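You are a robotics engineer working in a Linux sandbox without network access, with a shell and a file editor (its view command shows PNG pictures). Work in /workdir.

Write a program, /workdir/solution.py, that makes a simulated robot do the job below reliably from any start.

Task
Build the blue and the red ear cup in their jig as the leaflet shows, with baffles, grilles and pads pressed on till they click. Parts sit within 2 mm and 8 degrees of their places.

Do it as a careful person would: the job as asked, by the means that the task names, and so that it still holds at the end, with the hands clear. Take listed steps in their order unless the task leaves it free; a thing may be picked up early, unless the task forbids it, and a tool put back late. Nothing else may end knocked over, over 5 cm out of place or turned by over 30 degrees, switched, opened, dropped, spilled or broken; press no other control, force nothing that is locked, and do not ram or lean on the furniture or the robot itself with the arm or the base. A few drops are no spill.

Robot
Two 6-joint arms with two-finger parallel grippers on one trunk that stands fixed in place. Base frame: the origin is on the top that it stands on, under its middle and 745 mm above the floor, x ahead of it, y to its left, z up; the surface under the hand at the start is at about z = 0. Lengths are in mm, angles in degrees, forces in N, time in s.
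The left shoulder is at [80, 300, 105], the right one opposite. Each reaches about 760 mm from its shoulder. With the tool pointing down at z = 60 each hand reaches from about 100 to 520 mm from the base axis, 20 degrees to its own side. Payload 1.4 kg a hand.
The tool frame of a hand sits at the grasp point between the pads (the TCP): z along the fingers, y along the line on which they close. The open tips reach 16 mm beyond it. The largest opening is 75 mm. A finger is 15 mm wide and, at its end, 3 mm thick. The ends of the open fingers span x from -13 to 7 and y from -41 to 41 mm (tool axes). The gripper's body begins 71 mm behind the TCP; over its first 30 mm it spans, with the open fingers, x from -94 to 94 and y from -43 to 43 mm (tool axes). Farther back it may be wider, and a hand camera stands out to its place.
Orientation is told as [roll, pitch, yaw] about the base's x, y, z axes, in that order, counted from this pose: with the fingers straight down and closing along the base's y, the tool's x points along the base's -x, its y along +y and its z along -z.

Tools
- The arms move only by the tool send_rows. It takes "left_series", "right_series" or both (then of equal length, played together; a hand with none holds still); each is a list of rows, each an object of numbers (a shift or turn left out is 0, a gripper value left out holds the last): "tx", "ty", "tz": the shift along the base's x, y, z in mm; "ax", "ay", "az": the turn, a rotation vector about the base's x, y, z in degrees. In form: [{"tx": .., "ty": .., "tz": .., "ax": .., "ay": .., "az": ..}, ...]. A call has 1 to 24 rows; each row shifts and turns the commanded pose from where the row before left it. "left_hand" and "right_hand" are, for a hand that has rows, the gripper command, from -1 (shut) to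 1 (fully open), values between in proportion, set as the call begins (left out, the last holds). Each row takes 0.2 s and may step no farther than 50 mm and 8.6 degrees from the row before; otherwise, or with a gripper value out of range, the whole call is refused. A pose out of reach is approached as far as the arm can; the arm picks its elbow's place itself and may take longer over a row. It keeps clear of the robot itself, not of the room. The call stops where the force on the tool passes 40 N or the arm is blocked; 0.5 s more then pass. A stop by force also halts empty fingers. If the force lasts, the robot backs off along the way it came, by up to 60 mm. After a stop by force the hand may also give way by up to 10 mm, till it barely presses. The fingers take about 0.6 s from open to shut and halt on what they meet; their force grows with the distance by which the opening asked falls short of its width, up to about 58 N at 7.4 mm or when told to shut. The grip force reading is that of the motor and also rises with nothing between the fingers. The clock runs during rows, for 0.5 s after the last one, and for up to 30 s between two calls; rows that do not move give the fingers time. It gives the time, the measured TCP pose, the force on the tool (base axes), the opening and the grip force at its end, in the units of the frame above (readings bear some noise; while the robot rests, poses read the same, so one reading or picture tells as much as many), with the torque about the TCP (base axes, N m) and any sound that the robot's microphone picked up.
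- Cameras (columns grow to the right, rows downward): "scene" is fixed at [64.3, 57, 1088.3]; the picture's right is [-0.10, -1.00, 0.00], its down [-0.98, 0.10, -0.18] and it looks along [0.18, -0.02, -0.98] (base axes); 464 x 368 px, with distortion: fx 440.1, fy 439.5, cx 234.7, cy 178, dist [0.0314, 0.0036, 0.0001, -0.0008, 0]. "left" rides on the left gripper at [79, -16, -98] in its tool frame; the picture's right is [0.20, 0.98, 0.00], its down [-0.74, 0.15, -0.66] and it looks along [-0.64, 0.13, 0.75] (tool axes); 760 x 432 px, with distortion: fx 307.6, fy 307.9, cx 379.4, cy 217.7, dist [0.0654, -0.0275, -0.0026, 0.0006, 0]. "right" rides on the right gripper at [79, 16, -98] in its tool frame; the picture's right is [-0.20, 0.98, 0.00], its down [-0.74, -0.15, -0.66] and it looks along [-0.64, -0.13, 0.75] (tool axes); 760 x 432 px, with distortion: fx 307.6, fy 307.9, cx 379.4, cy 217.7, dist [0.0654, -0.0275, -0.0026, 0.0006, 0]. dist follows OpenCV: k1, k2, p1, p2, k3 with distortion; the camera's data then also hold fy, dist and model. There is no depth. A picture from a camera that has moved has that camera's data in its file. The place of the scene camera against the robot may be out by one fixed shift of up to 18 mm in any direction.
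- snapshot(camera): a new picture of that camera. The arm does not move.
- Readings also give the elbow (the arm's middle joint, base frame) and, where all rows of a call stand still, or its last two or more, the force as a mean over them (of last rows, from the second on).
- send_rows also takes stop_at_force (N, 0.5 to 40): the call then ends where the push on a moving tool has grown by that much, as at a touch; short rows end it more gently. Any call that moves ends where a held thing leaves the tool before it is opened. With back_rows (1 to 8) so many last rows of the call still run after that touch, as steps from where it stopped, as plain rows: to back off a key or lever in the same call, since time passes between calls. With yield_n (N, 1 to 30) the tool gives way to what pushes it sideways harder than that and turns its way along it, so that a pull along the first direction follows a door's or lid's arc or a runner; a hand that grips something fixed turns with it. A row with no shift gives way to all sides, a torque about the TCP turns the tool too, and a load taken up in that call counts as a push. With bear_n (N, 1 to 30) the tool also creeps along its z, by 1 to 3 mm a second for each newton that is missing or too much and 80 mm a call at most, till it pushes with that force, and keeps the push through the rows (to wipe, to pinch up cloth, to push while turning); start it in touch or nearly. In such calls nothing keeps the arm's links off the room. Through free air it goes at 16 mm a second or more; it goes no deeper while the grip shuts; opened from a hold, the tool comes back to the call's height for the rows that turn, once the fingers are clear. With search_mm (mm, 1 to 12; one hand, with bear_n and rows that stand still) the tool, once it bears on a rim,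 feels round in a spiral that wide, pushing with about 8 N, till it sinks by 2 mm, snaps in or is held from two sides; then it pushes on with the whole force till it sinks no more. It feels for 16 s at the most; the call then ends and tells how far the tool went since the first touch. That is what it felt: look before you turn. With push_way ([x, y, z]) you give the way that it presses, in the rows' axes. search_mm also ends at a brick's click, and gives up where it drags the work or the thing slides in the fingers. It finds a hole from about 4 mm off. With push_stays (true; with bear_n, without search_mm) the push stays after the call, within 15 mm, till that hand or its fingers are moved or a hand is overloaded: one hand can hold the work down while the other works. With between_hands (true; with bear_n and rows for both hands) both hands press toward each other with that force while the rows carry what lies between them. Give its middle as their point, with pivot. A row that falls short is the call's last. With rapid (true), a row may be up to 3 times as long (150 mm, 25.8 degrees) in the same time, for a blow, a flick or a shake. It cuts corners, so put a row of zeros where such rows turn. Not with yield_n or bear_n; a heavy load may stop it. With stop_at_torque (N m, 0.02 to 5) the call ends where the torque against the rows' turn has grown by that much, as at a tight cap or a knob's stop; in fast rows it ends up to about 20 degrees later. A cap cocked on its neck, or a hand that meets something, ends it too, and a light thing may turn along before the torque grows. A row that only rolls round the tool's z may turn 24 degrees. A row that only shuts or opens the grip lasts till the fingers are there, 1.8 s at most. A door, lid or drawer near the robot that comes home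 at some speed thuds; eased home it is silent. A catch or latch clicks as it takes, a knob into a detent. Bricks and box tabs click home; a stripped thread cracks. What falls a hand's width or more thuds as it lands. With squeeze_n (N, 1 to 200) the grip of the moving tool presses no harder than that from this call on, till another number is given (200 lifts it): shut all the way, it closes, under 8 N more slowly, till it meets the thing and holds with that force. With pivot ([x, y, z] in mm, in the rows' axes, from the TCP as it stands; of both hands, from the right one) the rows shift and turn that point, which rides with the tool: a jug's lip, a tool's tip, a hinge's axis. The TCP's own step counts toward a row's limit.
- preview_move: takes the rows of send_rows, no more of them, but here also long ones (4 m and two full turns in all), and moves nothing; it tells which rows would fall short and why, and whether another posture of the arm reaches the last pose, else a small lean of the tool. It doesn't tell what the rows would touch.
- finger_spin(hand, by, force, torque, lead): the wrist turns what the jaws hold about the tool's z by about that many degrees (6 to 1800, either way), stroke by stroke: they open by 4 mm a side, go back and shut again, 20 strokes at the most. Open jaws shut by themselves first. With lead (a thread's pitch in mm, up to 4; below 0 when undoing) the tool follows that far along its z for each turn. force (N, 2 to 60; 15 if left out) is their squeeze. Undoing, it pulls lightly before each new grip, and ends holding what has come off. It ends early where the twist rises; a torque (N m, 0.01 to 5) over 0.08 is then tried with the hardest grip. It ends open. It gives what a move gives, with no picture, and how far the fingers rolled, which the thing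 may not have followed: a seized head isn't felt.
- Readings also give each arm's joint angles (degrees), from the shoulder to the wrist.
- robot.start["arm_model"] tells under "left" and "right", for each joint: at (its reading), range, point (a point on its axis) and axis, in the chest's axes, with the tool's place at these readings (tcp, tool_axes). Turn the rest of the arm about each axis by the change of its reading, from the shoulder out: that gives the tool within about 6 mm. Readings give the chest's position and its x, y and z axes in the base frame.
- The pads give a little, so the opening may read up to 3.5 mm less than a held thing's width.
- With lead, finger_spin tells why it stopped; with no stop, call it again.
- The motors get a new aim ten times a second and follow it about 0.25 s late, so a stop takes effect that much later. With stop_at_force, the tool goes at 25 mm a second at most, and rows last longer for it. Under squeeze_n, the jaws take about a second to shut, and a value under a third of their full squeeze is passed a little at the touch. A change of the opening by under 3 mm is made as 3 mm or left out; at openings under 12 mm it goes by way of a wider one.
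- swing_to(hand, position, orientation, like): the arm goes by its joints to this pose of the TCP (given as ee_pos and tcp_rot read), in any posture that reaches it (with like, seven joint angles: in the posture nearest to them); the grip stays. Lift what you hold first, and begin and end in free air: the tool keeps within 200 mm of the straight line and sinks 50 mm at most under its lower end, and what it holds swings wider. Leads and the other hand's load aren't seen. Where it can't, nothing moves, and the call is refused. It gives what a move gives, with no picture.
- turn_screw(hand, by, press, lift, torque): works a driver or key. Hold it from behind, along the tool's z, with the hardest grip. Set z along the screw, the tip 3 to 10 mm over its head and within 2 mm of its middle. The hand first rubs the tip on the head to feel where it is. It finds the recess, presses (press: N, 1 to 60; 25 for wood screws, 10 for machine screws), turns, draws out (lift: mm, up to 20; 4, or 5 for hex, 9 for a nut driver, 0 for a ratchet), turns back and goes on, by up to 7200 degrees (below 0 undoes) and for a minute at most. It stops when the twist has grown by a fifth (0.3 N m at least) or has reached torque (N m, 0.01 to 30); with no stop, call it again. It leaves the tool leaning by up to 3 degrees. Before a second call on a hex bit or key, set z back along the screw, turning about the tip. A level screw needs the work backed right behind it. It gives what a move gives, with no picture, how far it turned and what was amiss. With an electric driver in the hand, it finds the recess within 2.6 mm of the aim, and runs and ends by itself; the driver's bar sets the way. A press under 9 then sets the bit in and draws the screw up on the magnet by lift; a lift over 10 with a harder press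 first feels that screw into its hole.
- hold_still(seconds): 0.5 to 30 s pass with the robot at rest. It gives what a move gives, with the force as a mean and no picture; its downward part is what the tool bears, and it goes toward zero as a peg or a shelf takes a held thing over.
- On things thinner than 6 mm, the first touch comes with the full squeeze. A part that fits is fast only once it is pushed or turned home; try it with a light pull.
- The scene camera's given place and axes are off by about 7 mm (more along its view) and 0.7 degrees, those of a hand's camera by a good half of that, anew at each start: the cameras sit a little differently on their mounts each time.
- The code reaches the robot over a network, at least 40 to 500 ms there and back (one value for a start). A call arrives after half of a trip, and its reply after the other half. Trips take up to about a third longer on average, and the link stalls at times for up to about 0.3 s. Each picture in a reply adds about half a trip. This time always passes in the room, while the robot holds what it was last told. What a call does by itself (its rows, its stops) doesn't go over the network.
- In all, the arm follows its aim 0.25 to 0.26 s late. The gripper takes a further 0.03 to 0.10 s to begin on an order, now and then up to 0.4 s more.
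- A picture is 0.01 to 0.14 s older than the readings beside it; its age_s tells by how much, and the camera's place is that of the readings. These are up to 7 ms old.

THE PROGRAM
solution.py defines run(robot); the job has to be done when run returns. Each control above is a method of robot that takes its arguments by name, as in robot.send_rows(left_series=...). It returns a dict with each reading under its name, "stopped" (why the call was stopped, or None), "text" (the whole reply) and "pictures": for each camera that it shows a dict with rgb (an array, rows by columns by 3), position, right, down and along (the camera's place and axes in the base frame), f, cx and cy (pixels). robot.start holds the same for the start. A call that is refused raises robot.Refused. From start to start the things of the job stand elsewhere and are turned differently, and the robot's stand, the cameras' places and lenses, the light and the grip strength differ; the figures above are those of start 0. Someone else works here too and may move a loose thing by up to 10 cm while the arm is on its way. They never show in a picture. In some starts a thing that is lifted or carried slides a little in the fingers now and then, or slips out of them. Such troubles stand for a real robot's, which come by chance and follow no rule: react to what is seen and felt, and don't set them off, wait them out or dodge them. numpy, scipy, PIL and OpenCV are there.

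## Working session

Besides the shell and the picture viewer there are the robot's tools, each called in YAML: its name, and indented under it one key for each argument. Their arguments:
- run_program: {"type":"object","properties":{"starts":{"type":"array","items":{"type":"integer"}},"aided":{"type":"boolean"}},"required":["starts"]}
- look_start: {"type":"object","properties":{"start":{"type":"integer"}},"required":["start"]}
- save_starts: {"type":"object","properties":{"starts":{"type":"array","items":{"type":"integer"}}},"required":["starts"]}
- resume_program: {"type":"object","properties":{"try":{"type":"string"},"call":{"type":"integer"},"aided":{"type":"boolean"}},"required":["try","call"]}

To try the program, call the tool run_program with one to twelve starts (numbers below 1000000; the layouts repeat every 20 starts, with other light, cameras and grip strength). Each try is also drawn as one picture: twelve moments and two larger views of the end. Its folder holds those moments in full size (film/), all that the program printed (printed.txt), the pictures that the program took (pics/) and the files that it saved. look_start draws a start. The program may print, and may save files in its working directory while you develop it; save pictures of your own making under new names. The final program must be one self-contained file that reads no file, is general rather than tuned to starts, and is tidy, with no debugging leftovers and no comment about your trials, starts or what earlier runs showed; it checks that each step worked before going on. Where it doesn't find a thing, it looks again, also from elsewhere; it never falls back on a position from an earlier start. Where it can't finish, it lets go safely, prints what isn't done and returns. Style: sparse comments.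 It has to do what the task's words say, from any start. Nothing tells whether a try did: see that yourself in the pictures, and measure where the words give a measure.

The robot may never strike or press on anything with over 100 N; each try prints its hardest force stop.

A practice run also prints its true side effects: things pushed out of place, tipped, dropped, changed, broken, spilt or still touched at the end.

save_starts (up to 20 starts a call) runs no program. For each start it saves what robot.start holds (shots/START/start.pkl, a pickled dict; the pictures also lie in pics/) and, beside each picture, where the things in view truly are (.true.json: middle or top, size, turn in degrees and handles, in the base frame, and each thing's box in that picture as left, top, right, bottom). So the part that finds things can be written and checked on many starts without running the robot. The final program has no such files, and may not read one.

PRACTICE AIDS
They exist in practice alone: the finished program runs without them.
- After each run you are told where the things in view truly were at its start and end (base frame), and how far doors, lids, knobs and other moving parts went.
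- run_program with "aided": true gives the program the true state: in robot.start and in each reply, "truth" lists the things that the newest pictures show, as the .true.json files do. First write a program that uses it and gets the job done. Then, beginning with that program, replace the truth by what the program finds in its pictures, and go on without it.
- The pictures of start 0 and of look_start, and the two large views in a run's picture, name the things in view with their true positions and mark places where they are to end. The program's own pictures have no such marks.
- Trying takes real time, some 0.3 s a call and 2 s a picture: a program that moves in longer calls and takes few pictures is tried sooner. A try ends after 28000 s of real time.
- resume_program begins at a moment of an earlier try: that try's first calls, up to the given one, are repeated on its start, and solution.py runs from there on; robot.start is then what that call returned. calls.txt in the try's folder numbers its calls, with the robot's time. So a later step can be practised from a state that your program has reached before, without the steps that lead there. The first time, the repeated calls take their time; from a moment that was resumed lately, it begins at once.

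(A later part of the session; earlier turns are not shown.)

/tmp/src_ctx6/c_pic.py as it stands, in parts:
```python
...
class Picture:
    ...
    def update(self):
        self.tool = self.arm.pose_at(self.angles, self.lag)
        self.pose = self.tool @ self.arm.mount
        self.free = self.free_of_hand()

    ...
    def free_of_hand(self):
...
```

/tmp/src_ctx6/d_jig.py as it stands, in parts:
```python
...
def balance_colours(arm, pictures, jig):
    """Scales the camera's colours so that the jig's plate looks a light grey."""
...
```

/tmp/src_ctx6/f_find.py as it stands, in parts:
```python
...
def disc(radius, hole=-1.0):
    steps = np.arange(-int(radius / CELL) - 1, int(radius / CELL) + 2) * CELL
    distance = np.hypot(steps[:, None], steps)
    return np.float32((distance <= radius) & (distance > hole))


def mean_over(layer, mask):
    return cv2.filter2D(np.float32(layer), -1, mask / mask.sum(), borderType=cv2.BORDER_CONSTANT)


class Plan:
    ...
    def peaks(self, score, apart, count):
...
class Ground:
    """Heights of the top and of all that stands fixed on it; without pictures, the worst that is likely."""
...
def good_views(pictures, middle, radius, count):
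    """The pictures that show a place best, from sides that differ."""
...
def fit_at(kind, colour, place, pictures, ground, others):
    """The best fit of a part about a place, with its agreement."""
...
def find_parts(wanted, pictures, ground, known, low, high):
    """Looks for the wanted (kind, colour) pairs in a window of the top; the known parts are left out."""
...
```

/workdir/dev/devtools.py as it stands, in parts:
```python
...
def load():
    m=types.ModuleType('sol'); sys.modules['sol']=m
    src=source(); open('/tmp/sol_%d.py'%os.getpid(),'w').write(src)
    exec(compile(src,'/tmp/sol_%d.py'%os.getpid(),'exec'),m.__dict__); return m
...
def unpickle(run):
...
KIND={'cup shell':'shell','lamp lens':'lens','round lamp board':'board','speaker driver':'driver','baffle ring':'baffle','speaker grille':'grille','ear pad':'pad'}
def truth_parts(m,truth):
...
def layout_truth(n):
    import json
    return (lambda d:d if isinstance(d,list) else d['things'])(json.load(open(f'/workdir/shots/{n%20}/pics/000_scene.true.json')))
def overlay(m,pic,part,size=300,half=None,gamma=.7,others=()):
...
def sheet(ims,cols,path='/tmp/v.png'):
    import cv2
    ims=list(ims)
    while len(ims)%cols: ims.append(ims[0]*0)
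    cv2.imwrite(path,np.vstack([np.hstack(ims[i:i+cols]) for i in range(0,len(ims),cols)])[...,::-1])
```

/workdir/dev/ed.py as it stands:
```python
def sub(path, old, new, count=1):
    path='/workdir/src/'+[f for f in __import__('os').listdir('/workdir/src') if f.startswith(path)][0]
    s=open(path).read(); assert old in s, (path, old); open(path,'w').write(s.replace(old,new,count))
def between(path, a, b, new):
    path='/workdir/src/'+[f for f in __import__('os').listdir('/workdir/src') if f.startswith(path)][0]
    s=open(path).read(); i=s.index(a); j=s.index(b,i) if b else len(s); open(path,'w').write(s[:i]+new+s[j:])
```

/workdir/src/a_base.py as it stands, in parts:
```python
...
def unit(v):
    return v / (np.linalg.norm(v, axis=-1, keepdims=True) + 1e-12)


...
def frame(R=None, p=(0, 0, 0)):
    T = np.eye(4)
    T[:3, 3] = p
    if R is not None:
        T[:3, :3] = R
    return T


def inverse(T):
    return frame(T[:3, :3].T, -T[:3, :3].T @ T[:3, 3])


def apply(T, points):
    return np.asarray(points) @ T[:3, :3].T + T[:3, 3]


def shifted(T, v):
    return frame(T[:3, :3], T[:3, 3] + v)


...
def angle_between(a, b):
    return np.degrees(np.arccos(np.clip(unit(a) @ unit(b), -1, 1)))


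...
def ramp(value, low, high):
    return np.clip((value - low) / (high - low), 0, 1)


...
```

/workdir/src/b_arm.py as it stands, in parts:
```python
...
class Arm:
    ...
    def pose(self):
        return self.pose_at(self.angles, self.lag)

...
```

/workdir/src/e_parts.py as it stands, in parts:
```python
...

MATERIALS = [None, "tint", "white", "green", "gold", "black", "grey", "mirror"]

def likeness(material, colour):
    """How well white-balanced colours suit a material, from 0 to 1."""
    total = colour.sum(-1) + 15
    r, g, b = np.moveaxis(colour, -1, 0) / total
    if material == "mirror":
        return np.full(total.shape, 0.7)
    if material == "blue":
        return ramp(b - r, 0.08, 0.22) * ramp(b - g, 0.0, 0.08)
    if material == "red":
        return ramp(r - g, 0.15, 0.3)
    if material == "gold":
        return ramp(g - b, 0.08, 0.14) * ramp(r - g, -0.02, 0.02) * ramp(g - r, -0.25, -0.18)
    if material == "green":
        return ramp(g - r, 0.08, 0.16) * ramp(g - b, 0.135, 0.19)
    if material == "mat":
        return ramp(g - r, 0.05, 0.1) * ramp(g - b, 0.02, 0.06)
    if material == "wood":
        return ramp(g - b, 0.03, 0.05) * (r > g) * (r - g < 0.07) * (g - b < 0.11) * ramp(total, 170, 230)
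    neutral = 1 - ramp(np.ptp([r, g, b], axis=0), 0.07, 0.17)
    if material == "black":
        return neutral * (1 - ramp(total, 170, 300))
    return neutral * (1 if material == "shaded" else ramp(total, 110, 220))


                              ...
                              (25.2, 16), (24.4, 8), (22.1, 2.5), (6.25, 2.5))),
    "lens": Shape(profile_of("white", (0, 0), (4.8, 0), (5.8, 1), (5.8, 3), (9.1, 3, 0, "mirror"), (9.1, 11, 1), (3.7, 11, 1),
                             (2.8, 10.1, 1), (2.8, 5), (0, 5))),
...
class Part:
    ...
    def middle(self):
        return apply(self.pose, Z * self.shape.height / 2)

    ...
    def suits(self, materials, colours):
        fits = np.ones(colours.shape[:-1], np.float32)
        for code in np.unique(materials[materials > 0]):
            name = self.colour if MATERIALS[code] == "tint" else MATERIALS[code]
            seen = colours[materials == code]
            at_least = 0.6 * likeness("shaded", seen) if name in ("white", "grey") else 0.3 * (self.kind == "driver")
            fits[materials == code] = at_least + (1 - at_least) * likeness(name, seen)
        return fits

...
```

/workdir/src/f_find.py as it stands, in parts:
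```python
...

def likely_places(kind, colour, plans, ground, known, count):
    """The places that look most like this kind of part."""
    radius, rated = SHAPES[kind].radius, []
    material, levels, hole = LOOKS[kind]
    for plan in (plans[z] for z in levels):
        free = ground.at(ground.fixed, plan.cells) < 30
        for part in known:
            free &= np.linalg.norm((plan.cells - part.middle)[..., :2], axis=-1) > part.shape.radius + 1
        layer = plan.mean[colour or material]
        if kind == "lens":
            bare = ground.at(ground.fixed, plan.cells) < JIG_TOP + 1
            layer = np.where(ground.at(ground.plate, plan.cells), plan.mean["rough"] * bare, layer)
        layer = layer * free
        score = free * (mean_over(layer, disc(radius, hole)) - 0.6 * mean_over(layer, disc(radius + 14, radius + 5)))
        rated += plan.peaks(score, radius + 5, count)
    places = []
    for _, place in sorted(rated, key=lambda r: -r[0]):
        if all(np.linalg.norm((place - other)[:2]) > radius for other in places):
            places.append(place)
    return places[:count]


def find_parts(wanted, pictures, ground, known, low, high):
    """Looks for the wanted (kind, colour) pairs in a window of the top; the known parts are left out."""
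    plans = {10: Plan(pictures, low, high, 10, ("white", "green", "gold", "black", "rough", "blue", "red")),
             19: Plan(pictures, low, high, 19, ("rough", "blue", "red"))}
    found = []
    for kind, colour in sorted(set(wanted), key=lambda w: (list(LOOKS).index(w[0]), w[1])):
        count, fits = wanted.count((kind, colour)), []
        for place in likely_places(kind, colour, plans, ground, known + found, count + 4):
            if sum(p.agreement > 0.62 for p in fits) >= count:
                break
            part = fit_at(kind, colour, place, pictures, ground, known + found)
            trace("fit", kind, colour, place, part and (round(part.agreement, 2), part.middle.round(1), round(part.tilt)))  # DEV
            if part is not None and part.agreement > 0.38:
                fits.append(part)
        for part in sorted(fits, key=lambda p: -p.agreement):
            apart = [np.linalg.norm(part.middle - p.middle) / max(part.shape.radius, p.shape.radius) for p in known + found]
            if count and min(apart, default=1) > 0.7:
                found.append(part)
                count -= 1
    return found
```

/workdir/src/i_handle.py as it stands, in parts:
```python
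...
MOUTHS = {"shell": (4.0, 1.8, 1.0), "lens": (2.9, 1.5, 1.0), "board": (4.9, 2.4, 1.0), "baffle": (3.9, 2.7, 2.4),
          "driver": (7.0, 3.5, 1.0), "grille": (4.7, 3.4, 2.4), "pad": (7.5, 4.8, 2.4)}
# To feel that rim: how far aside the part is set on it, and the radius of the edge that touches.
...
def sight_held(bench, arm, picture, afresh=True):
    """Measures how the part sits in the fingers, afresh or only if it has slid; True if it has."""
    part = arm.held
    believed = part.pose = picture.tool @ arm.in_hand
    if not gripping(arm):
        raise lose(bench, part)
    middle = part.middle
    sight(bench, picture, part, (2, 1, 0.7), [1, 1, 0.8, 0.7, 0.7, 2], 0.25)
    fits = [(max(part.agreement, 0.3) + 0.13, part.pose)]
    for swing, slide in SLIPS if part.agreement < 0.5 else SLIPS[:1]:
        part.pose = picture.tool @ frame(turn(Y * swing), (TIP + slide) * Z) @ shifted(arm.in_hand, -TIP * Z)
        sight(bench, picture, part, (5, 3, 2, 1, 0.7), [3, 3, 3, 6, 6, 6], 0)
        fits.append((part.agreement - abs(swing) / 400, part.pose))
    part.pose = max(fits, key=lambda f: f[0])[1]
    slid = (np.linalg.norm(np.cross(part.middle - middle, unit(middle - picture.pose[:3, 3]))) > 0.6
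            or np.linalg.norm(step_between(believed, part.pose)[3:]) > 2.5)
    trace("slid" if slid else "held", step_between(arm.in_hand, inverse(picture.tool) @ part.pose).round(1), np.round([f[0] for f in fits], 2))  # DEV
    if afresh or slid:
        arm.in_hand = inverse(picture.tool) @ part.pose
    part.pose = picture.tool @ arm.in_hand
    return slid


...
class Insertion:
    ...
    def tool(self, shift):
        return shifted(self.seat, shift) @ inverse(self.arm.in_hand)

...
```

View /tmp/v.png

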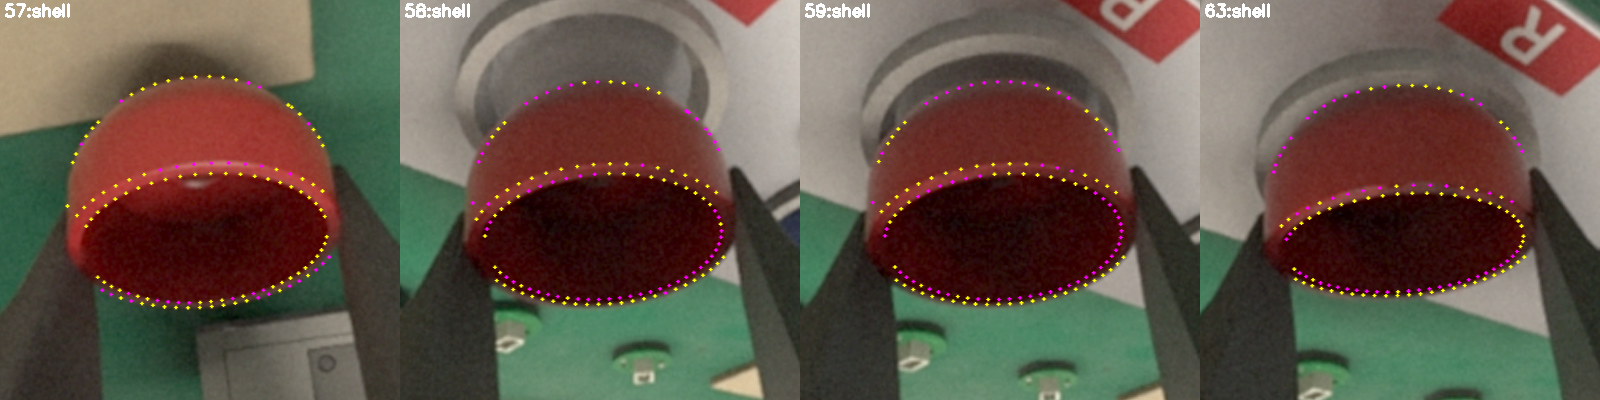

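```bash
cd /workdir && cat > dev/slips.py <<'EOF'
"""slips.py RUN..: true changes of a held part in the tool's frame"""
import sys,glob,pickle; sys.path.insert(0,'/workdir/dev')
import devtools as D, numpy as np
np.set_printoptions(precision=1,suppress=True,linewidth=200)
m=D.load()
for run in sys.argv[1:]:
  for path in sorted(glob.glob(f'/workdir/runs/*{run}*/data.pkl')):
    d=pickle.load(open(path,'rb')); last=None; out=[]
    for i,p in enumerate(d['pics']):
        T=[t for t in d['truths'][i] or [] if t['name'] in D.KIND and np.linalg.norm(t['centre']-m.apply(p.tool,[0,0,12]))<14 and abs(p.gap-m.GRIPS[D.KIND[t['name']]][0]+1)<(2.5 if 'board' not in t['name'] else 5)]
        if not T: last=None; continue
        t=T[0]; q=m.apply(m.inverse(p.tool),t['centre']); lean=m.angle_between(p.tool[:3,2],-m.Z)
        now=np.r_[q,t['tilt'],lean]
        if last is not None and (np.linalg.norm(now[:3]-last[:3])>3.2 or abs(now[3]-last[3])>4+abs(now[4]-last[4])): out.append(f"{D.KIND[t['name']]}@{i} {now-last}")
        last=now
    print(path.split('/')[-2],'; '.join(out))
EOF
python dev/slips.py 020_ 025_ 026_; grep -h "slid" runs/026*/log.txt | sed 's/  */ /g' | cut -c1-120
```

```text
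020_start21 driver@165 [-0.7 -0.4 -3.2  0.  -1.7]
020_start22 driver@343 [  2.2   3.4  -0.7 -12.  -16.3]
025_start41 shell@47 [-1.1  3.1  2.4  2.   0.1]; grille@209 [-0.  -0.8  4.6  0.   0.3]; pad@238 [-3.2 -1.2  0.3  1.  -1.2]
025_start42 baffle@231 [ 0.1  0.5 14.1 -1.  -1.4]
026_start45 shell@47 [-2.9  2.2 -1.3  1.  -0.8]; pad@204 [-1.  -0.4 -8.9  0.  -3.4]
026_start46 lens@69 [-3.3 -0.2 -0.2  1.  -0.3]; board@123 [-2.4 -3.1  1.5  1.  -0.2]; driver@216 [-0.5  2.2  1.3 -5.   0.2]
026_start47 driver@152 [ -2.7  -0.3   0.1 -26.  -15.2]; grille@219 [-3.3  1.4 -0.7  1.   1.1]; baffle@232 [ 0.5  0.1 12.6  0.  -1.7]; baffle@241 [ 0.  -0.9 13.5 -2.  -1.6]
026_start48 shell@63 [ 0.6  0.5 -0.3  7.  -1. ]; shell@70 [ 0.2  0.1  0.8 -6.   0.9]
[173] slid [ 0.7 -0.3 0.5 0.6 0.1 -0.3] [0.89 0.72]
[202] slid [ 0.8 -0.2 -0.2 0.1 0. -0. ] [0.94 0.82]
[255] slid [-1.1 0.1 -0.4 0. -0. -0.1] [0.9 0.81]
[409] slid [ 1.1 0.3 0.6 0. 0. -0. ] [0.85 0.71]
[523] slid [-0.5 -0.3 0.8 3.1 0.8 0.4] [0.71 0.72]
[840] slid [-0.4 0.2 0.9 -1.6 -5.6 0.6] [0.63 0.78 0.75 0.68 0.49 0.35 0.18 0.73]
[949] slid [ 1.1 0.1 0.1 -0. -0.2 -0. ] [1.03 0.9 ]
[182] slid [ 0.9 -0. -0. 0.9 4.3 -0.2] [0.72 0.75]
[501] slid [-0.5 0.1 -0.3 0. -0.3 0. ] [0.94 0.86]
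[139] slid [-0.8 -0.2 -0.3 -0. -0.1 -0.1] [0.82 0.7 ]
[338] slid [-0.9 -0. 0.6 0.7 -2.6 -0. ] [0.64 0.67]
[672] slid [ 0.3 0. -0.7 0.7 -5.1 0. ] [0.78 0.82]
[945] slid [ 0.6 0. 0.2 -0.1 -0.1 0. ] [1.04 0.92]
[1069] slid [ 1.7 0.2 -1.3 1.1 -1. -0.1] [0.74 0.91]
[162] slid [ 1.8 0.2 -0.1 -0.4 0. -0.5] [0.87 0.79]
[231] slid [-0.5 0.5 0.1 -0.1 -0.2 0.2] [0.83 0.61]
[235] slid [-3.1 0.3 5.1 -1.1 -0.6 0.5] [0.46 0.49 0.52 0.26 0.27 0.1 0.14 0.53]
[260] slid [ 2.8 0.8 -2.4 -0.7 7.3 0.1] [0.43 0.51 0.49 0.16 0.51 0.12 0.22 0.29]
```

```bash
cd /workdir && python dev/mkpics.py 026_ && for k in shell baffle; do N=6 python dev/libfit.py $k; done && PYTHONPATH=dev python - <<'EOF'
from ed import *
sub('e','MATERIALS = [None, "tint", "white", "green", "gold", "black", "grey", "mirror"]','MATERIALS = [None, "tint", "white", "green", "gold", "black", "grey", "mirror", "pale"]')
sub('e','(9.1, 3, 0, "mirror")','(9.1, 3, 0, "pale")')
sub('e','''    if material == "black":
''','''    if material == "pale":
        return np.maximum(neutral * ramp(total, -60, 220), 0.7 * ramp(np.maximum(r, b) - g, 0.02, 0.06))
    if material == "black":
''')
sub('e','''0.3 * (self.kind == "driver")''','''0.3 * (self.kind in ("driver", "shell"))''')
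EOF
for k in lens shell; do N=12 python dev/libfit.py $k; done
```

```text
held,cup (0, 0) 35 agr min 0.72 mean 0.89 tilt err 0.6 max 1.0 yaw rms 12.6 max 42.2 dz 1.1+-0.9
held,cup (0, 1) 41 agr min 0.03 mean 0.46 tilt err 0.6 max 2.0 yaw rms 5.0 max 14.5 dz 0.4+-0.9
held,cup (1, 1) 263 agr min 0.02 mean 0.39 tilt err 0.8 max 7.7 yaw rms 4.2 max 67.9 dz 0.8+-1.0
held,cup (0, 0) 28 agr min 0.81 mean 0.87 tilt err 1.3 max 1.7 yaw rms 0.0 max 0.0 dz -0.1+-0.9
held,cup (0, 1) 14 agr min 0.80 mean 0.87 tilt err 1.6 max 2.4 yaw rms 0.0 max 0.0 dz -0.3+-0.3
held,cup (1, 0) 5 agr min 0.86 mean 0.89 tilt err 1.6 max 1.7 yaw rms 0.0 max 0.0 dz -0.7+-0.6
held,cup (1, 1) 21 agr min 0.79 mean 0.90 tilt err 0.9 max 2.6 yaw rms 19.6 max 90.0 dz -0.6+-0.6
held,cup (0, 0) 29 agr min 0.76 mean 0.92 tilt err 0.3 max 0.6 yaw rms 0.0 max 0.0 dz 1.8+-0.5
held,cup (0, 1) 14 agr min 0.53 mean 0.84 tilt err 2.4 max 26.6 yaw rms 6.8 max 25.5 dz 0.6+-1.1
held,cup (1, 0) 3 agr min 0.76 mean 0.80 tilt err 0.9 max 1.4 yaw rms 0.0 max 0.0 dz 0.9+-0.8
held,cup (1, 1) 30 agr min 0.39 mean 0.79 tilt err 1.1 max 6.5 yaw rms 16.3 max 53.2 dz -0.2+-1.1
held,cup (0, 0) 35 agr min 0.81 mean 0.93 tilt err 0.5 max 0.9 yaw rms 12.6 max 42.2 dz 1.1+-0.9
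held,cup (0, 1) 41 agr min 0.16 mean 0.59 tilt err 1.0 max 3.1 yaw rms 5.0 max 14.5 dz 0.3+-0.7
held,cup (1, 1) 263 agr min 0.20 mean 0.50 tilt err 1.0 max 7.3 yaw rms 4.2 max 67.9 dz 0.6+-0.6
```

View /tmp/v.png

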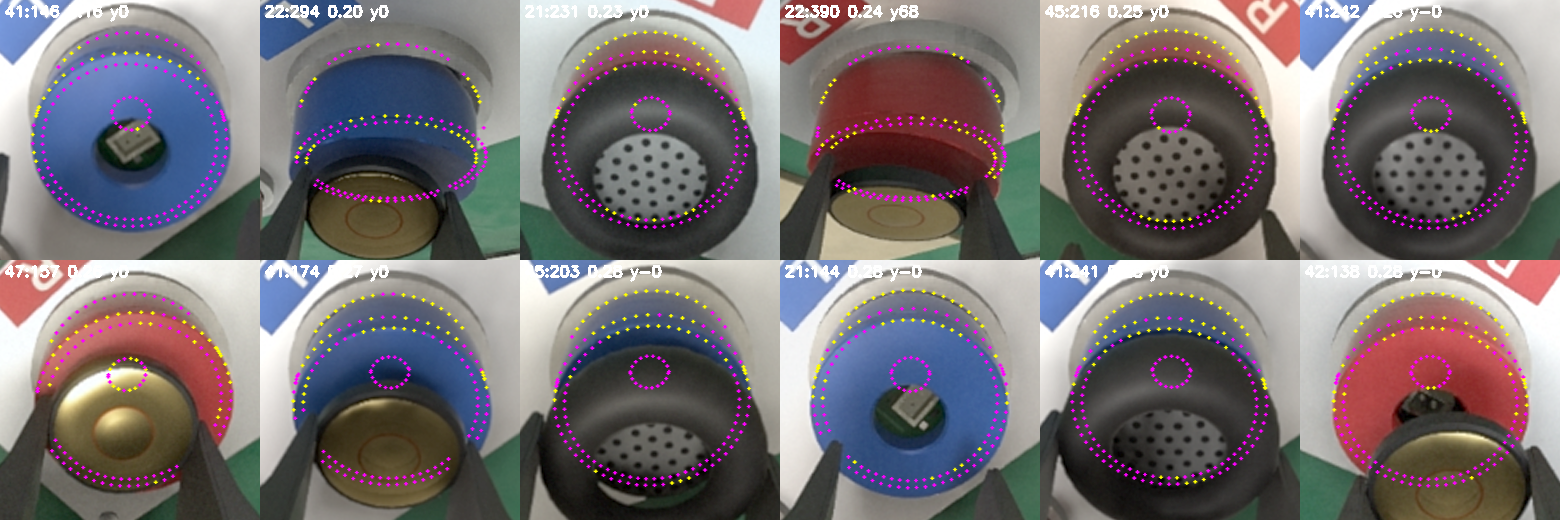

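```bash
cd /workdir && cat > dev/heldfit.py <<'EOF'
"""heldfit.py kind: all pictures of a held part; refit from an offset along the ray; error against truth"""
import sys,glob,pickle,os; sys.path.insert(0,'/workdir/dev')
import devtools as D, numpy as np, cv2
np.set_printoptions(precision=2,suppress=True,linewidth=200)
m=D.load(); kind=sys.argv[1]; path=f'/tmp/held_{kind}.pkl'
if not os.path.exists(path):
    L=[]
    for f in sorted(glob.glob('/workdir/runs/02[056]*/data.pkl')):
        d=pickle.load(open(f,'rb')); best={}
        for i,k,c,T,a in d['sights']:
            if k==kind and i not in best: best[i]=(c,T)
        for i,(c,T) in best.items():
            p=d['pics'][i]; ts=[t for t in d['truths'][i] or [] if D.KIND.get(t['name'])==kind and np.linalg.norm(t['centre']-m.apply(p.tool,[0,0,12]))<9 and abs(p.gap-m.GRIPS[kind][0]+1)<2]
            if ts: L.append(dict(run=f.split('/')[-2],i=i,pic=p,pose=p.pose@T,colour=c,t=ts[0]))
    pickle.dump(L,open(path,'wb'))
L=pickle.load(open(path,'rb'))
for e in L: e['pic'].free=e['pic'].free_of_hand()
def test(name,show=False):
    R=[]; ims=[]
    for e in L:
        p=e['pic']; out=[]
        for off in (0,5):
            part=m.Part(kind,e['colour'],e['pose']); ray=m.unit(part.middle-p.pose[:3,3])
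            part.pose=m.shifted(part.pose,ray*((np.array(e['t']['centre'])-part.middle)@ray+off))
            if off: part.fit([p],(5,3,2,1,.7),[3,3,3,6,6,6],(),.01)
            else: part.fit([p],(2,1,.7),[1,1,.8,2,2,2],(),.01)
            out+=[part.agreement,(part.middle-e['t']['centre'])@ray]
            if not off: ims.append((part.agreement,D.overlay(m,p,part,300)))
        R.append(out)
    R=np.array(R); print(name,len(R),'agr',np.percentile(R[:,0],[0,10,50]),'depth',np.percentile(R[:,1],[0,10,50,90,100]),'| far: gain',np.percentile(R[:,2]-R[:,0],[50,100]),'depth',np.percentile(R[:,3],[0,50,90,100]))
    if show: D.sheet([i for a,i in sorted(ims,key=lambda a:a[0])[:20:2]],5)
if __name__=='__main__': test('now',True)
EOF
python dev/heldfit.py shell
```

```text
now 105 agr [0.29 0.7  0.78] depth [-0.88 -0.65 -0.36  0.14  0.51] | far: gain [-0.    0.35] depth [-1.21  0.04  2.38  5.  ]
```

View /tmp/v.png

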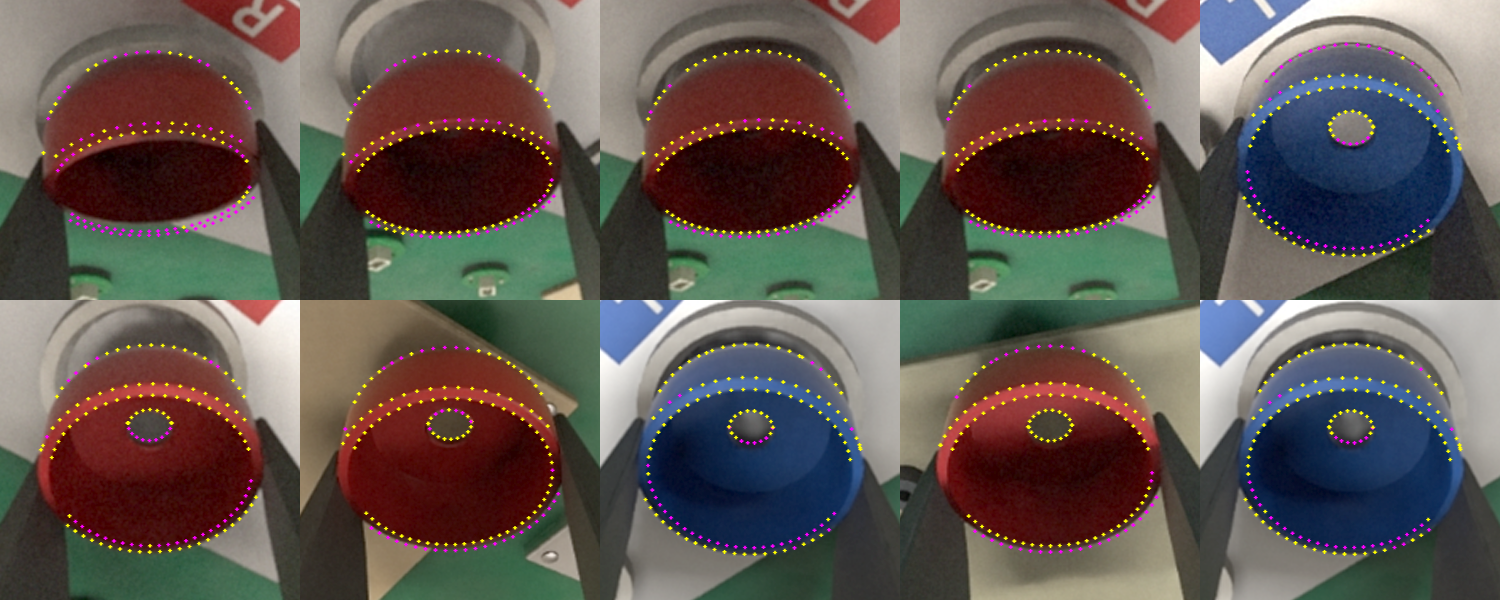

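```bash
cd /workdir && PYTHONPATH=dev python - <<'EOF'
from ed import *
sub('i','"driver": (7.0, 3.5, 1.0)','"driver": (7.0, 5.3, 1.0)')
sub('i','fits.append((part.agreement - abs(swing) / 400, part.pose))','fits.append((part.agreement - abs(swing) / 400 - slide / 80, part.pose))')
EOF
cat > dev/mksurv.py <<'EOF'
"""keeps only the survey of each run in /workdir/surv"""
import sys,glob,pickle,os; sys.path.insert(0,'/workdir/dev')
import devtools as D, numpy as np
m=D.load(); os.makedirs('/workdir/surv',exist_ok=True)
for run in sys.argv[1:]:
  for path in sorted(glob.glob(f'/workdir/runs/*{run}*/data.pkl')):
    name=path.split('/')[-2]; d=D.unpickle(name); b=d['bench']; n=int(name.split('start')[1]); P=b.pictures
    T=[]
    for ts in (d.get('truths') or [])[:len(P)]+[D.layout_truth(n)]:
        for t in ts or []:
            if t['name'] in D.KIND and not any(u['name']==t['name'] and np.linalg.norm(np.subtract(u['centre'],t['centre']))<15 for u in T): T.append(t)
    for arm in b.arms:
        arm.gains=np.ones(3,np.float32); m.balance_colours(arm,[p for p in P if p.arm is arm and p.jig_view is not None],b.jig); arm.local=np.eye(4); arm.held=None
    for p in P: p.update(); p.__dict__.pop('unspeckled',None)
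    pickle.dump(dict(P=P,jig=b.jig,T=T),open(f'/workdir/surv/{n%20:02d}_{name}.pkl','wb')); print(name,len(P),len(T))
EOF
python dev/mksurv.py 011_ 010_ 012_start23 012_start26 012_start35 012_start38 025_start41 025_start42 026_
cat > dev/t10.py <<'EOF'
import sys,glob,pickle; sys.path.insert(0,'/workdir/dev')
import devtools as D, numpy as np, cv2, time
np.set_printoptions(precision=1,suppress=True,linewidth=220)
m=D.load(); ims=[]
for f in sys.argv[1:]:
    d=pickle.load(open(glob.glob(f'/workdir/surv/{f}*')[0],'rb')); P,jig=d['P'],d['jig']; g=m.Ground(jig,P)
    T=D.truth_parts(m,d['T']); known=[t for t in T if t.kind!='lens']
    t0=time.time(); R=[]
    for u in np.arange(-44,45,8):
        for v in np.arange(-100,101,8):
            c=m.apply(jig,[u,v,0])
            if any(np.linalg.norm((c-k.middle)[:2])<k.shape.radius+5 for k in known): continue
            views=m.good_views(P,c+5*m.Z,9,3); p=m.Part('lens',None,m.frame(p=c)); p.fit(views,(5,2.5),[8,8,1,2,2,2]); R.append((p.agreement,p.middle))
    R.sort(key=lambda r:-r[0]); print(f,'%.0fs'%(time.time()-t0),[(t.t['centre'],t.t['tilt']) for t in T if t.kind=='lens'],[(round(a,2),c) for a,c in R[:8]])
    for t in T:
        if t.kind=='lens' and g.at(g.plate,t.middle):
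            p=m.fit_at('lens',None,t.middle,P,g,known); print('  true',round(p.agreement,2),p.middle,p.tilt)
            ims+=[D.overlay(m,v,p,250,half=40) for v in m.good_views(P,t.middle,9,5)]
D.sheet(ims,5)
EOF
python dev/t10.py 00 06_026 08
```

```text
011_start0 44 14
00 6s [([306.0, -36.0, 13.0], 0), ([448.0, -256.0, 8.0], 43)] [(np.float64(0.59), array([306.7, -37.2,  13.3])), (np.float64(0.26), array([309.6, -31.3,  13.5])), (np.float64(0.26), array([270.6, -87.1,  13.3])), (np.float64(0.26), array([ 252.2, -134.1,   13.5])), (np.float64(0.25), array([301.9, -32. ,  13.6])), (np.float64(0.25), array([308.6, -62.7,  13.8])), (np.float64(0.25), array([308.4, -48.4,  13.5])), (np.float64(0.25), array([300.8, -39.3,  13.5]))]
  true 0.78 [305.9 -36.5  13.9] 0.13743676550004644Traceback (most recent call last):
  File "/workdir/dev/mksurv.py", line 7, in <module>
    name=path.split('/')[-2]; d=D.unpickle(name); b=d['bench']; n=int(name.split('start')[1]); P=b.pictures
                                ~~~~~~~~~~^^^^^^
  File "/workdir/dev/devtools.py", line 46, in unpickle
    m=sys.modules['sol']; b=d['bench']
                            ~^^^^^^^^^
KeyError: 'bench'
Traceback (most recent call last):
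  File "/workdir/dev/t10.py", line 6, in <module>
    d=pickle.load(open(glob.glob(f'/workdir/surv/{f}*')[0],'rb')); P,jig=d['P'],d['jig']; g=m.Ground(jig,P)
                       ~~~~~~~~~~~~~~~~~~~~~~~~~~~~~~~~^^^
IndexError: list index out of range
```

View /tmp/v.png

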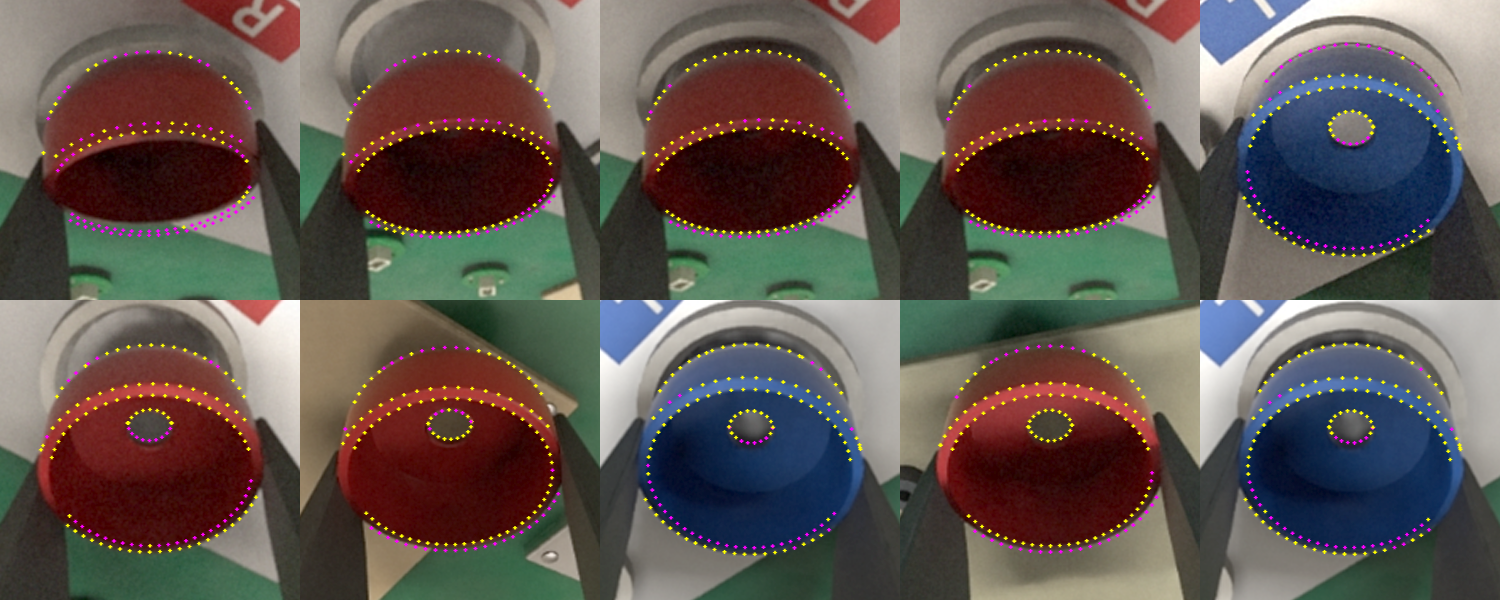

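```bash
cd /workdir && python dev/mksurv.py 012_start23 012_start26 012_start35 012_start38 025_start41 025_start42 026_ && PYTHONPATH=dev python - <<'EOF'
from ed import *
between('f','def likely_places(','def find_parts(','''def places_on_jig(kind, pictures, ground, known):
    """The places on the jig where a part fits best; a white one doesn't stand out there by its colour."""
    rated = []
    for place in ground.cells[::3, ::3][ground.plate[::3, ::3]] * [1, 1, 0] + JIG_TOP * Z:
        if all(np.linalg.norm((place - p.middle)[:2]) > p.shape.radius + 4 for p in known):
            part = Part(kind, None, frame(p=place))
            part.fit(good_views(pictures, place, part.shape.radius, 3), (5, 2.5), [8, 8, 1, 2, 2, 2])
            rated.append((part.agreement - 0.25, part.middle))
    return sorted(rated, key=lambda r: -r[0])[:3]


def likely_places(kind, colour, plans, ground, known, count, rated):
    """The places that look most like this kind of part, together with those rated already."""
    radius = SHAPES[kind].radius
    material, levels, hole = LOOKS[kind]
    for plan in (plans[z] for z in levels):
        free = ground.at(ground.padded, plan.cells) < 25
        if kind == "lens":
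            free &= ~ground.at(ground.plate, plan.cells) & (ground.at(ground.fixed, plan.cells) < JIG_TOP)
        for part in known:
            free &= np.linalg.norm((plan.cells - part.middle)[..., :2], axis=-1) > part.shape.radius + 1
        layer = plan.mean[colour or material] * free
        score = free * (mean_over(layer, disc(radius, hole)) - 0.6 * mean_over(layer, disc(radius + 14, radius + 5)))
        rated = rated + plan.peaks(score, radius + 5, count)
    places = []
    for _, place in sorted(rated, key=lambda r: -r[0]):
        if all(np.linalg.norm((place - other)[:2]) > radius for other in places):
            places.append(place)
    return places[:count]


''')
sub('f','''        for place in likely_places(kind, colour, plans, ground, known + found, count + 4):
            if sum(p.agreement > 0.62 for p in fits) >= count:''','''        on_jig = places_on_jig(kind, pictures, ground, known + found) if kind == "lens" else []
        for place in likely_places(kind, colour, plans, ground, known + found, count + 5, on_jig):
            if sum(p.agreement > 0.68 for p in fits) >= count:''')
sub('f','if part is not None and part.agreement > 0.38:','if part is not None and part.agreement > 0.38 and ground.at(ground.padded, part.middle) < 25:')
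EOF
cat > dev/t7.py <<'EOF'
"""t7.py [prefix..]: detection on the kept surveys"""
import sys,glob,pickle; sys.path.insert(0,'/workdir/dev')
import devtools as D, numpy as np, cv2, time
np.set_printoptions(precision=1,suppress=True,linewidth=220)
m=D.load(); verbose='-v' in sys.argv
for path in sorted(p for a in [a for a in sys.argv[1:] if a[0]!='-'] or [''] for p in glob.glob(f'/workdir/surv/{a}*')):
    d=pickle.load(open(path,'rb')); P,jig=d['P'],d['jig']; L=[]; m.trace=lambda *a: L.append(a)
    t0=time.time(); g=m.Ground(jig,P)
    wanted=[(k,c if k in('shell','baffle') else None) for k in m.SHAPES for c in('blue','red')]
    found=m.find_parts(wanted,P,g,[],(50,jig[1,3]-600),(720,jig[1,3]+600)); T=D.truth_parts(m,d['T']); out=[]
    if verbose:
        for a in L: print('   ',*a)
    for p in found:
        t=min([t for t in T if t.kind==p.kind],key=lambda t:np.linalg.norm(t.t['centre']-p.middle)); e=p.middle-t.t['centre']
        if np.linalg.norm(e)>4 or abs(p.tilt-t.t['tilt'])>8: out.append(f"BAD {p.kind} {p.agreement:.2f} {p.middle} e{e} t{p.tilt:.0f}/{t.t['tilt']}")
    false=[(a[4][0],a[1]) for a in L if a[0]=='fit' and a[4] and min(np.linalg.norm(a[4][1]-t.t['centre']) for t in T if t.kind==a[1])>10]
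    print(path.split('/')[-1][:-4],'%.0fs'%(time.time()-t0),len(found),'weakest %.2f %s'%min((p.agreement,p.kind) for p in found),'false %.2f %s'%max(false,default=(0,'')),*out,flush=True)
EOF
python dev/t7.py 00 01 02 03 05 > /tmp/a.txt & python dev/t7.py 06 07 08 1 > /tmp/b.txt; wait; cat /tmp/a.txt /tmp/b.txt
```

```text
012_start23 32 14
012_start26 44 13
012_start35 32 13
00_011_start0 14s 14 weakest 0.51 lens false 0.51 lens BAD lens 0.51 [ 536.6 -176.     9.2] e[88.6 80.   1.2] t138/43
03_012_start23 12s 14 weakest 0.58 driver false 0.22 driver
06_012_start26 15s 13 weakest 0.60 grille false 0.83 pad BAD pad 0.83 [340.1 120.1  14.7] e[173.1 342.1   6.7] t1/0
15_012_start35 13s 14 weakest 0.48 driver false 0.79 grille BAD driver 0.48 [289.4 -51.6  13.5] e[ 0.4 -4.6  3.5] t17/34 BAD grille 0.79 [ 317.2 -286.    15.5] e[   0.2 -701.    -0.5] t1/0Traceback (most recent call last):
  File "/workdir/dev/mksurv.py", line 7, in <module>
    name=path.split('/')[-2]; d=D.unpickle(name); b=d['bench']; n=int(name.split('start')[1]); P=b.pictures
                                ~~~~~~~~~~^^^^^^
  File "/workdir/dev/devtools.py", line 51, in unpickle
    b.jig=m.calibrate(b.arms,d['pics'],b.jig)
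          ~~~~~~~~~~~^^^^^^^^^^^^^^^^^^^^^^^^
  File "/tmp/sol_6848.py", line 715, in calibrate
    jig = nudged(jig, np.r_[change[-3:-1], 0, 0, 0, change[-1]])
  File "/tmp/sol_6848.py", line 55, in nudged
    return frame(turn(step[3:]) @ T[:3, :3], T[:3, 3] + step[:3])
                                  ~^^^^^^^^
TypeError: 'NoneType' object is not subscriptable
```

```bash
cd /workdir && python dev/mksurv.py 025_start41 025_start42 026_ && (python dev/t7.py 01 02 05 > /tmp/a.txt & python dev/t7.py 06_026 07 08 > /tmp/b.txt; wait; cat /tmp/a.txt /tmp/b.txt; python dev/t7.py -v 00 | grep "lens\|leaflet" | cut -c1-160)
```

```text
025_start41 44 14
025_start42 44 14
026_start45 44 15
026_start46 44 14
026_start47 44 14
026_start48 44 14
01_025_start41 14s 14 weakest 0.59 driver false 0.24 pad
02_025_start42 12s 14 weakest 0.53 grille false 0.56 baffle
05_026_start45 14s 13 weakest 0.46 driver false 0.17 grille
06_026_start46 14s 13 weakest 0.61 grille false 0.37 baffle
07_026_start47 15s 13 weakest 0.53 driver false 0.44 baffle
08_026_start48 17s 14 weakest 0.52 grille false 0.58 lens BAD grille 0.52 [ 316.2 -333.2   14. ] e[-0.8  1.8 -2. ] t11/0 BAD lens 0.58 [ 534.  -139.4    7.7] e[ 263.  -165.4   -5.3] t45/0
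    leaflet 0.9578203 [524.  -11.1   6. ] [0. 0. 3.]
    fit lens None [ 450.  -257.1   10. ] (np.float64(0.69), array([ 448.9, -256.1,    9.6]), 41)
    fit lens None [ 58.  242.9  10. ] (np.float64(0.24), array([ 58. , 245.3,   8.2]), 45)
    fit lens None [  58.  -241.1   10. ] (np.float64(0.19), array([  58.6, -242.9,    9.9]), 135)
    fit lens None [ 58.  380.9  10. ] (np.float64(0.21), array([ 55.4, 383.9,   8.7]), 44)
    fit lens None [ 58.  208.9  10. ] (np.float64(0.22), array([ 57.5, 205.1,   5.3]), 91)
    fit lens None [ 530.  -177.1   10. ] (np.float64(0.51), array([ 536.6, -176. ,    9.2]), 138)
00_011_start0 12s 14 weakest 0.51 lens false 0.51 lens BAD lens 0.51 [ 536.6 -176.     9.2] e[88.6 80.   1.2] t138/43
```

```bash
cd /workdir && PYTHONPATH=dev python - <<'EOF'
from ed import *
between('f','def likely_places(','def find_parts(','''def places_on_jig(kind, pictures, ground, known):
    """The places on the jig where a part fits best; a white one doesn't stand out there by its colour."""
    rated = []
    for place in ground.cells[::3, ::3][ground.plate[::3, ::3]] * [1, 1, 0] + JIG_TOP * Z:
        views = good_views(pictures, place, SHAPES[kind].radius, 3)
        if views and all(np.linalg.norm((place - p.middle)[:2]) > p.shape.radius + 4 for p in known):
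            part = Part(kind, None, frame(p=place)).fit(views, (5, 2.5), [8, 8, 1, 2, 2, 2])
            rated.append((part.agreement, part.middle))
    return sorted(rated, key=lambda r: -r[0])[:4]


def likely_places(kind, colour, plans, ground, known, count, rated):
    """The places that look most like this kind of part, together with those rated already."""
    radius = SHAPES[kind].radius
    material, levels, hole = LOOKS[kind]
    for plan in (plans[z] for z in levels):
        free = ground.at(ground.padded, plan.cells) < 25
        if kind == "lens":
            free &= ground.at(ground.fixed, plan.cells) < JIG_TOP
        for part in known:
            free &= np.linalg.norm((plan.cells - part.middle)[..., :2], axis=-1) > part.shape.radius + 1
        layer = plan.mean[colour or material] * free
        score = free * (mean_over(layer, disc(radius, hole)) - 0.6 * mean_over(layer, disc(radius + 14, radius + 5)))
        rated = rated + plan.peaks(score, radius + 5, count)
    places = []
    for _, place in sorted(rated, key=lambda r: -r[0]):
        if all(np.linalg.norm((place - other)[:2]) > radius for other in places):
            places.append(place)
    return places[:count]


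''')
sub('f','''        for place in likely_places(kind, colour, plans, ground, known + found, count + 4):
            if sum(p.agreement > 0.62 for p in fits) >= count:''','''        on_jig = places_on_jig(kind, pictures, ground, known + found) if kind == "lens" else []
        for place in likely_places(kind, colour, plans, ground, known + found, count + 5, on_jig):
            if sum(p.agreement > 0.68 for p in fits) >= count:''')
sub('f','if part is not None and part.agreement > 0.38:','if part is not None and part.agreement > 0.38 and ground.at(ground.padded, part.middle) < 25:')
EOF
(python dev/t7.py 00 01 02 03 05 > /tmp/a.txt & python dev/t7.py 06_026 07 08 15 > /tmp/b.txt; wait; cat /tmp/a.txt /tmp/b.txt)
```

```text
00_011_start0 27s 14 weakest 0.57 grille false 0.36 grille
01_025_start41 32s 14 weakest 0.59 driver false 0.32 lens
02_025_start42 26s 14 weakest 0.53 grille false 0.56 baffle
03_012_start23 27s 14 weakest 0.58 driver false 0.45 grille
05_026_start45 25s 13 weakest 0.46 driver false 0.41 grille
06_026_start46 33s 14 weakest 0.61 grille false 0.37 baffle
07_026_start47 30s 14 weakest 0.53 driver false 0.44 baffle
08_026_start48 30s 14 weakest 0.52 grille false 0.44 baffle BAD grille 0.52 [ 316.2 -333.2   14. ] e[-0.8  1.8 -2. ] t11/0
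15_012_start35 26s 14 weakest 0.48 driver false 0.79 grille BAD driver 0.48 [289.4 -51.6  13.5] e[ 0.4 -4.6  3.5] t17/34 BAD grille 0.79 [ 317.2 -286.    15.5] e[   0.2 -701.    -0.5] t1/0
```

```bash
cd /workdir && cat > dev/t11.py <<'EOF'
"""t11.py SURV:kind:x,y .. : survey views of a true part with the fit from its true place"""
import sys,glob,pickle; sys.path.insert(0,'/workdir/dev')
import devtools as D, numpy as np, cv2, time
np.set_printoptions(precision=1,suppress=True,linewidth=220)
m=D.load(); ims=[]
for a in sys.argv[1:]:
    f,kind,xy=a.split(':'); xy=np.array(xy.split(','),float)
    d=pickle.load(open(glob.glob(f'/workdir/surv/{f}*')[0],'rb')); P,jig=d['P'],d['jig']; g=m.Ground(jig,P)
    T=D.truth_parts(m,d['T']); t=min((t for t in T if t.kind==kind),key=lambda t:np.linalg.norm(t.middle[:2]-xy))
    p=m.fit_at(kind,t.colour,t.middle,P,g,[o for o in T if o is not t and np.linalg.norm(o.middle-t.middle)>20]); print(a,t.t['centre'],t.t['tilt'],round(p.agreement,2),p.middle,round(p.tilt))
    V=m.good_views(P,t.middle,p.shape.radius,5); row=[]
    for v,s in zip(V,p.shifts):
        q=m.Part(kind,t.colour,m.shifted(p.pose,s)); row.append(D.overlay(m,v,q,280))
    ims+=(row+[row[0]*0]*5)[:5]
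D.sheet(ims,5)
EOF
python dev/t7.py -v 05 | grep "grille\|driver\|pad\|board" | cut -c1-130; python dev/t11.py 05:grille:374,316 05:driver:286,61 08:grille:317,-335 15:driver:289,-47
```

```text
    fit pad None [440.  124.5  10. ] (np.float64(0.69), array([439.9, 126.1,   9.2]), 1)
    fit pad None [ 178.  -159.5   10. ] (np.float64(0.75), array([ 178.9, -158.9,    9. ]), 1)
    fit driver None [474.   40.5  10. ] (np.float64(0.46), array([471. ,  40.7,   8. ]), 7)
    fit driver None [318.   76.5  10. ] (np.float64(0.32), array([316.6,  78.3,  11.8]), 1)
    fit driver None [298.   60.5  10. ] (np.float64(0.18), array([299.6,  62.8,  15.6]), 28)
    fit driver None [ 700.  -297.5   10. ] (np.float64(0.2), array([ 698. , -300. ,    9.4]), 23)
    fit driver None [462.   62.5  10. ] (np.float64(0.09), array([462.3,  58.6,  10.2]), 29)
    fit driver None [452.   28.5  10. ] (np.float64(0.16), array([459.8,  33. ,  12.5]), 31)
    fit driver None [326.  100.5  10. ] (np.float64(0.16), array([327.1,  98.7,  14.8]), 31)
    fit grille None [376.  316.5  10. ] (np.float64(0.74), array([375. , 315.3,  10.2]), 1)
    fit grille None [ 316.  -283.5   19. ] (np.float64(0.6), array([ 316.4, -284.1,   16.9]), 2)
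    fit grille None [270.  -21.5  10. ] (np.float64(0.22), array([268. , -22.1,  16.7]), 20)
    fit grille None [316.  412.5  19. ] (np.float64(0.41), array([319.2, 410. ,  14.3]), 10)
    fit grille None [264.    6.5  10. ] (np.float64(0.15), array([266. ,   5.7,  18.6]), 15)
    fit grille None [292.   84.5  10. ] (np.float64(0.08), array([294.4,  83.9,  18.7]), 16)
    fit grille None [ 328.  -311.5   10. ] (np.float64(0.09), array([ 327.9, -308.7,   16.8]), 22)
    fit board None [464.  204.5  10. ] (np.float64(0.77), array([466.8, 204.7,   8.2]), 1)
    fit board None [338.  598.5  10. ] (np.float64(0.01), array([336.3, 598.8,   7.6]), 1)
    fit board None [182.  590.5  10. ] (np.float64(0.01), array([184.9, 593.6,   7.2]), 21)
    fit board None [260.  -23.5  10. ] (np.float64(0.74), array([259.2, -21.9,  15.3]), 1)
05_026_start45 25s 13 weakest 0.46 driver false 0.41 grille
05:grille:374,316 [374.0, 316.0, 10.0] 0 0.74 [375.  315.3  10.2] 1
05:driver:286,61 [286.0, 61.0, 14.0] 0 0.14 [289.2  65.   15.1] 31
08:grille:317,-335 [317.0, -335.0, 16.0] 0 0.52 [ 316.8 -334.8   15.9] 3
15:driver:289,-47 [289.0, -47.0, 10.0] 34 0.48 [288.9 -51.6  13.6] 16
```

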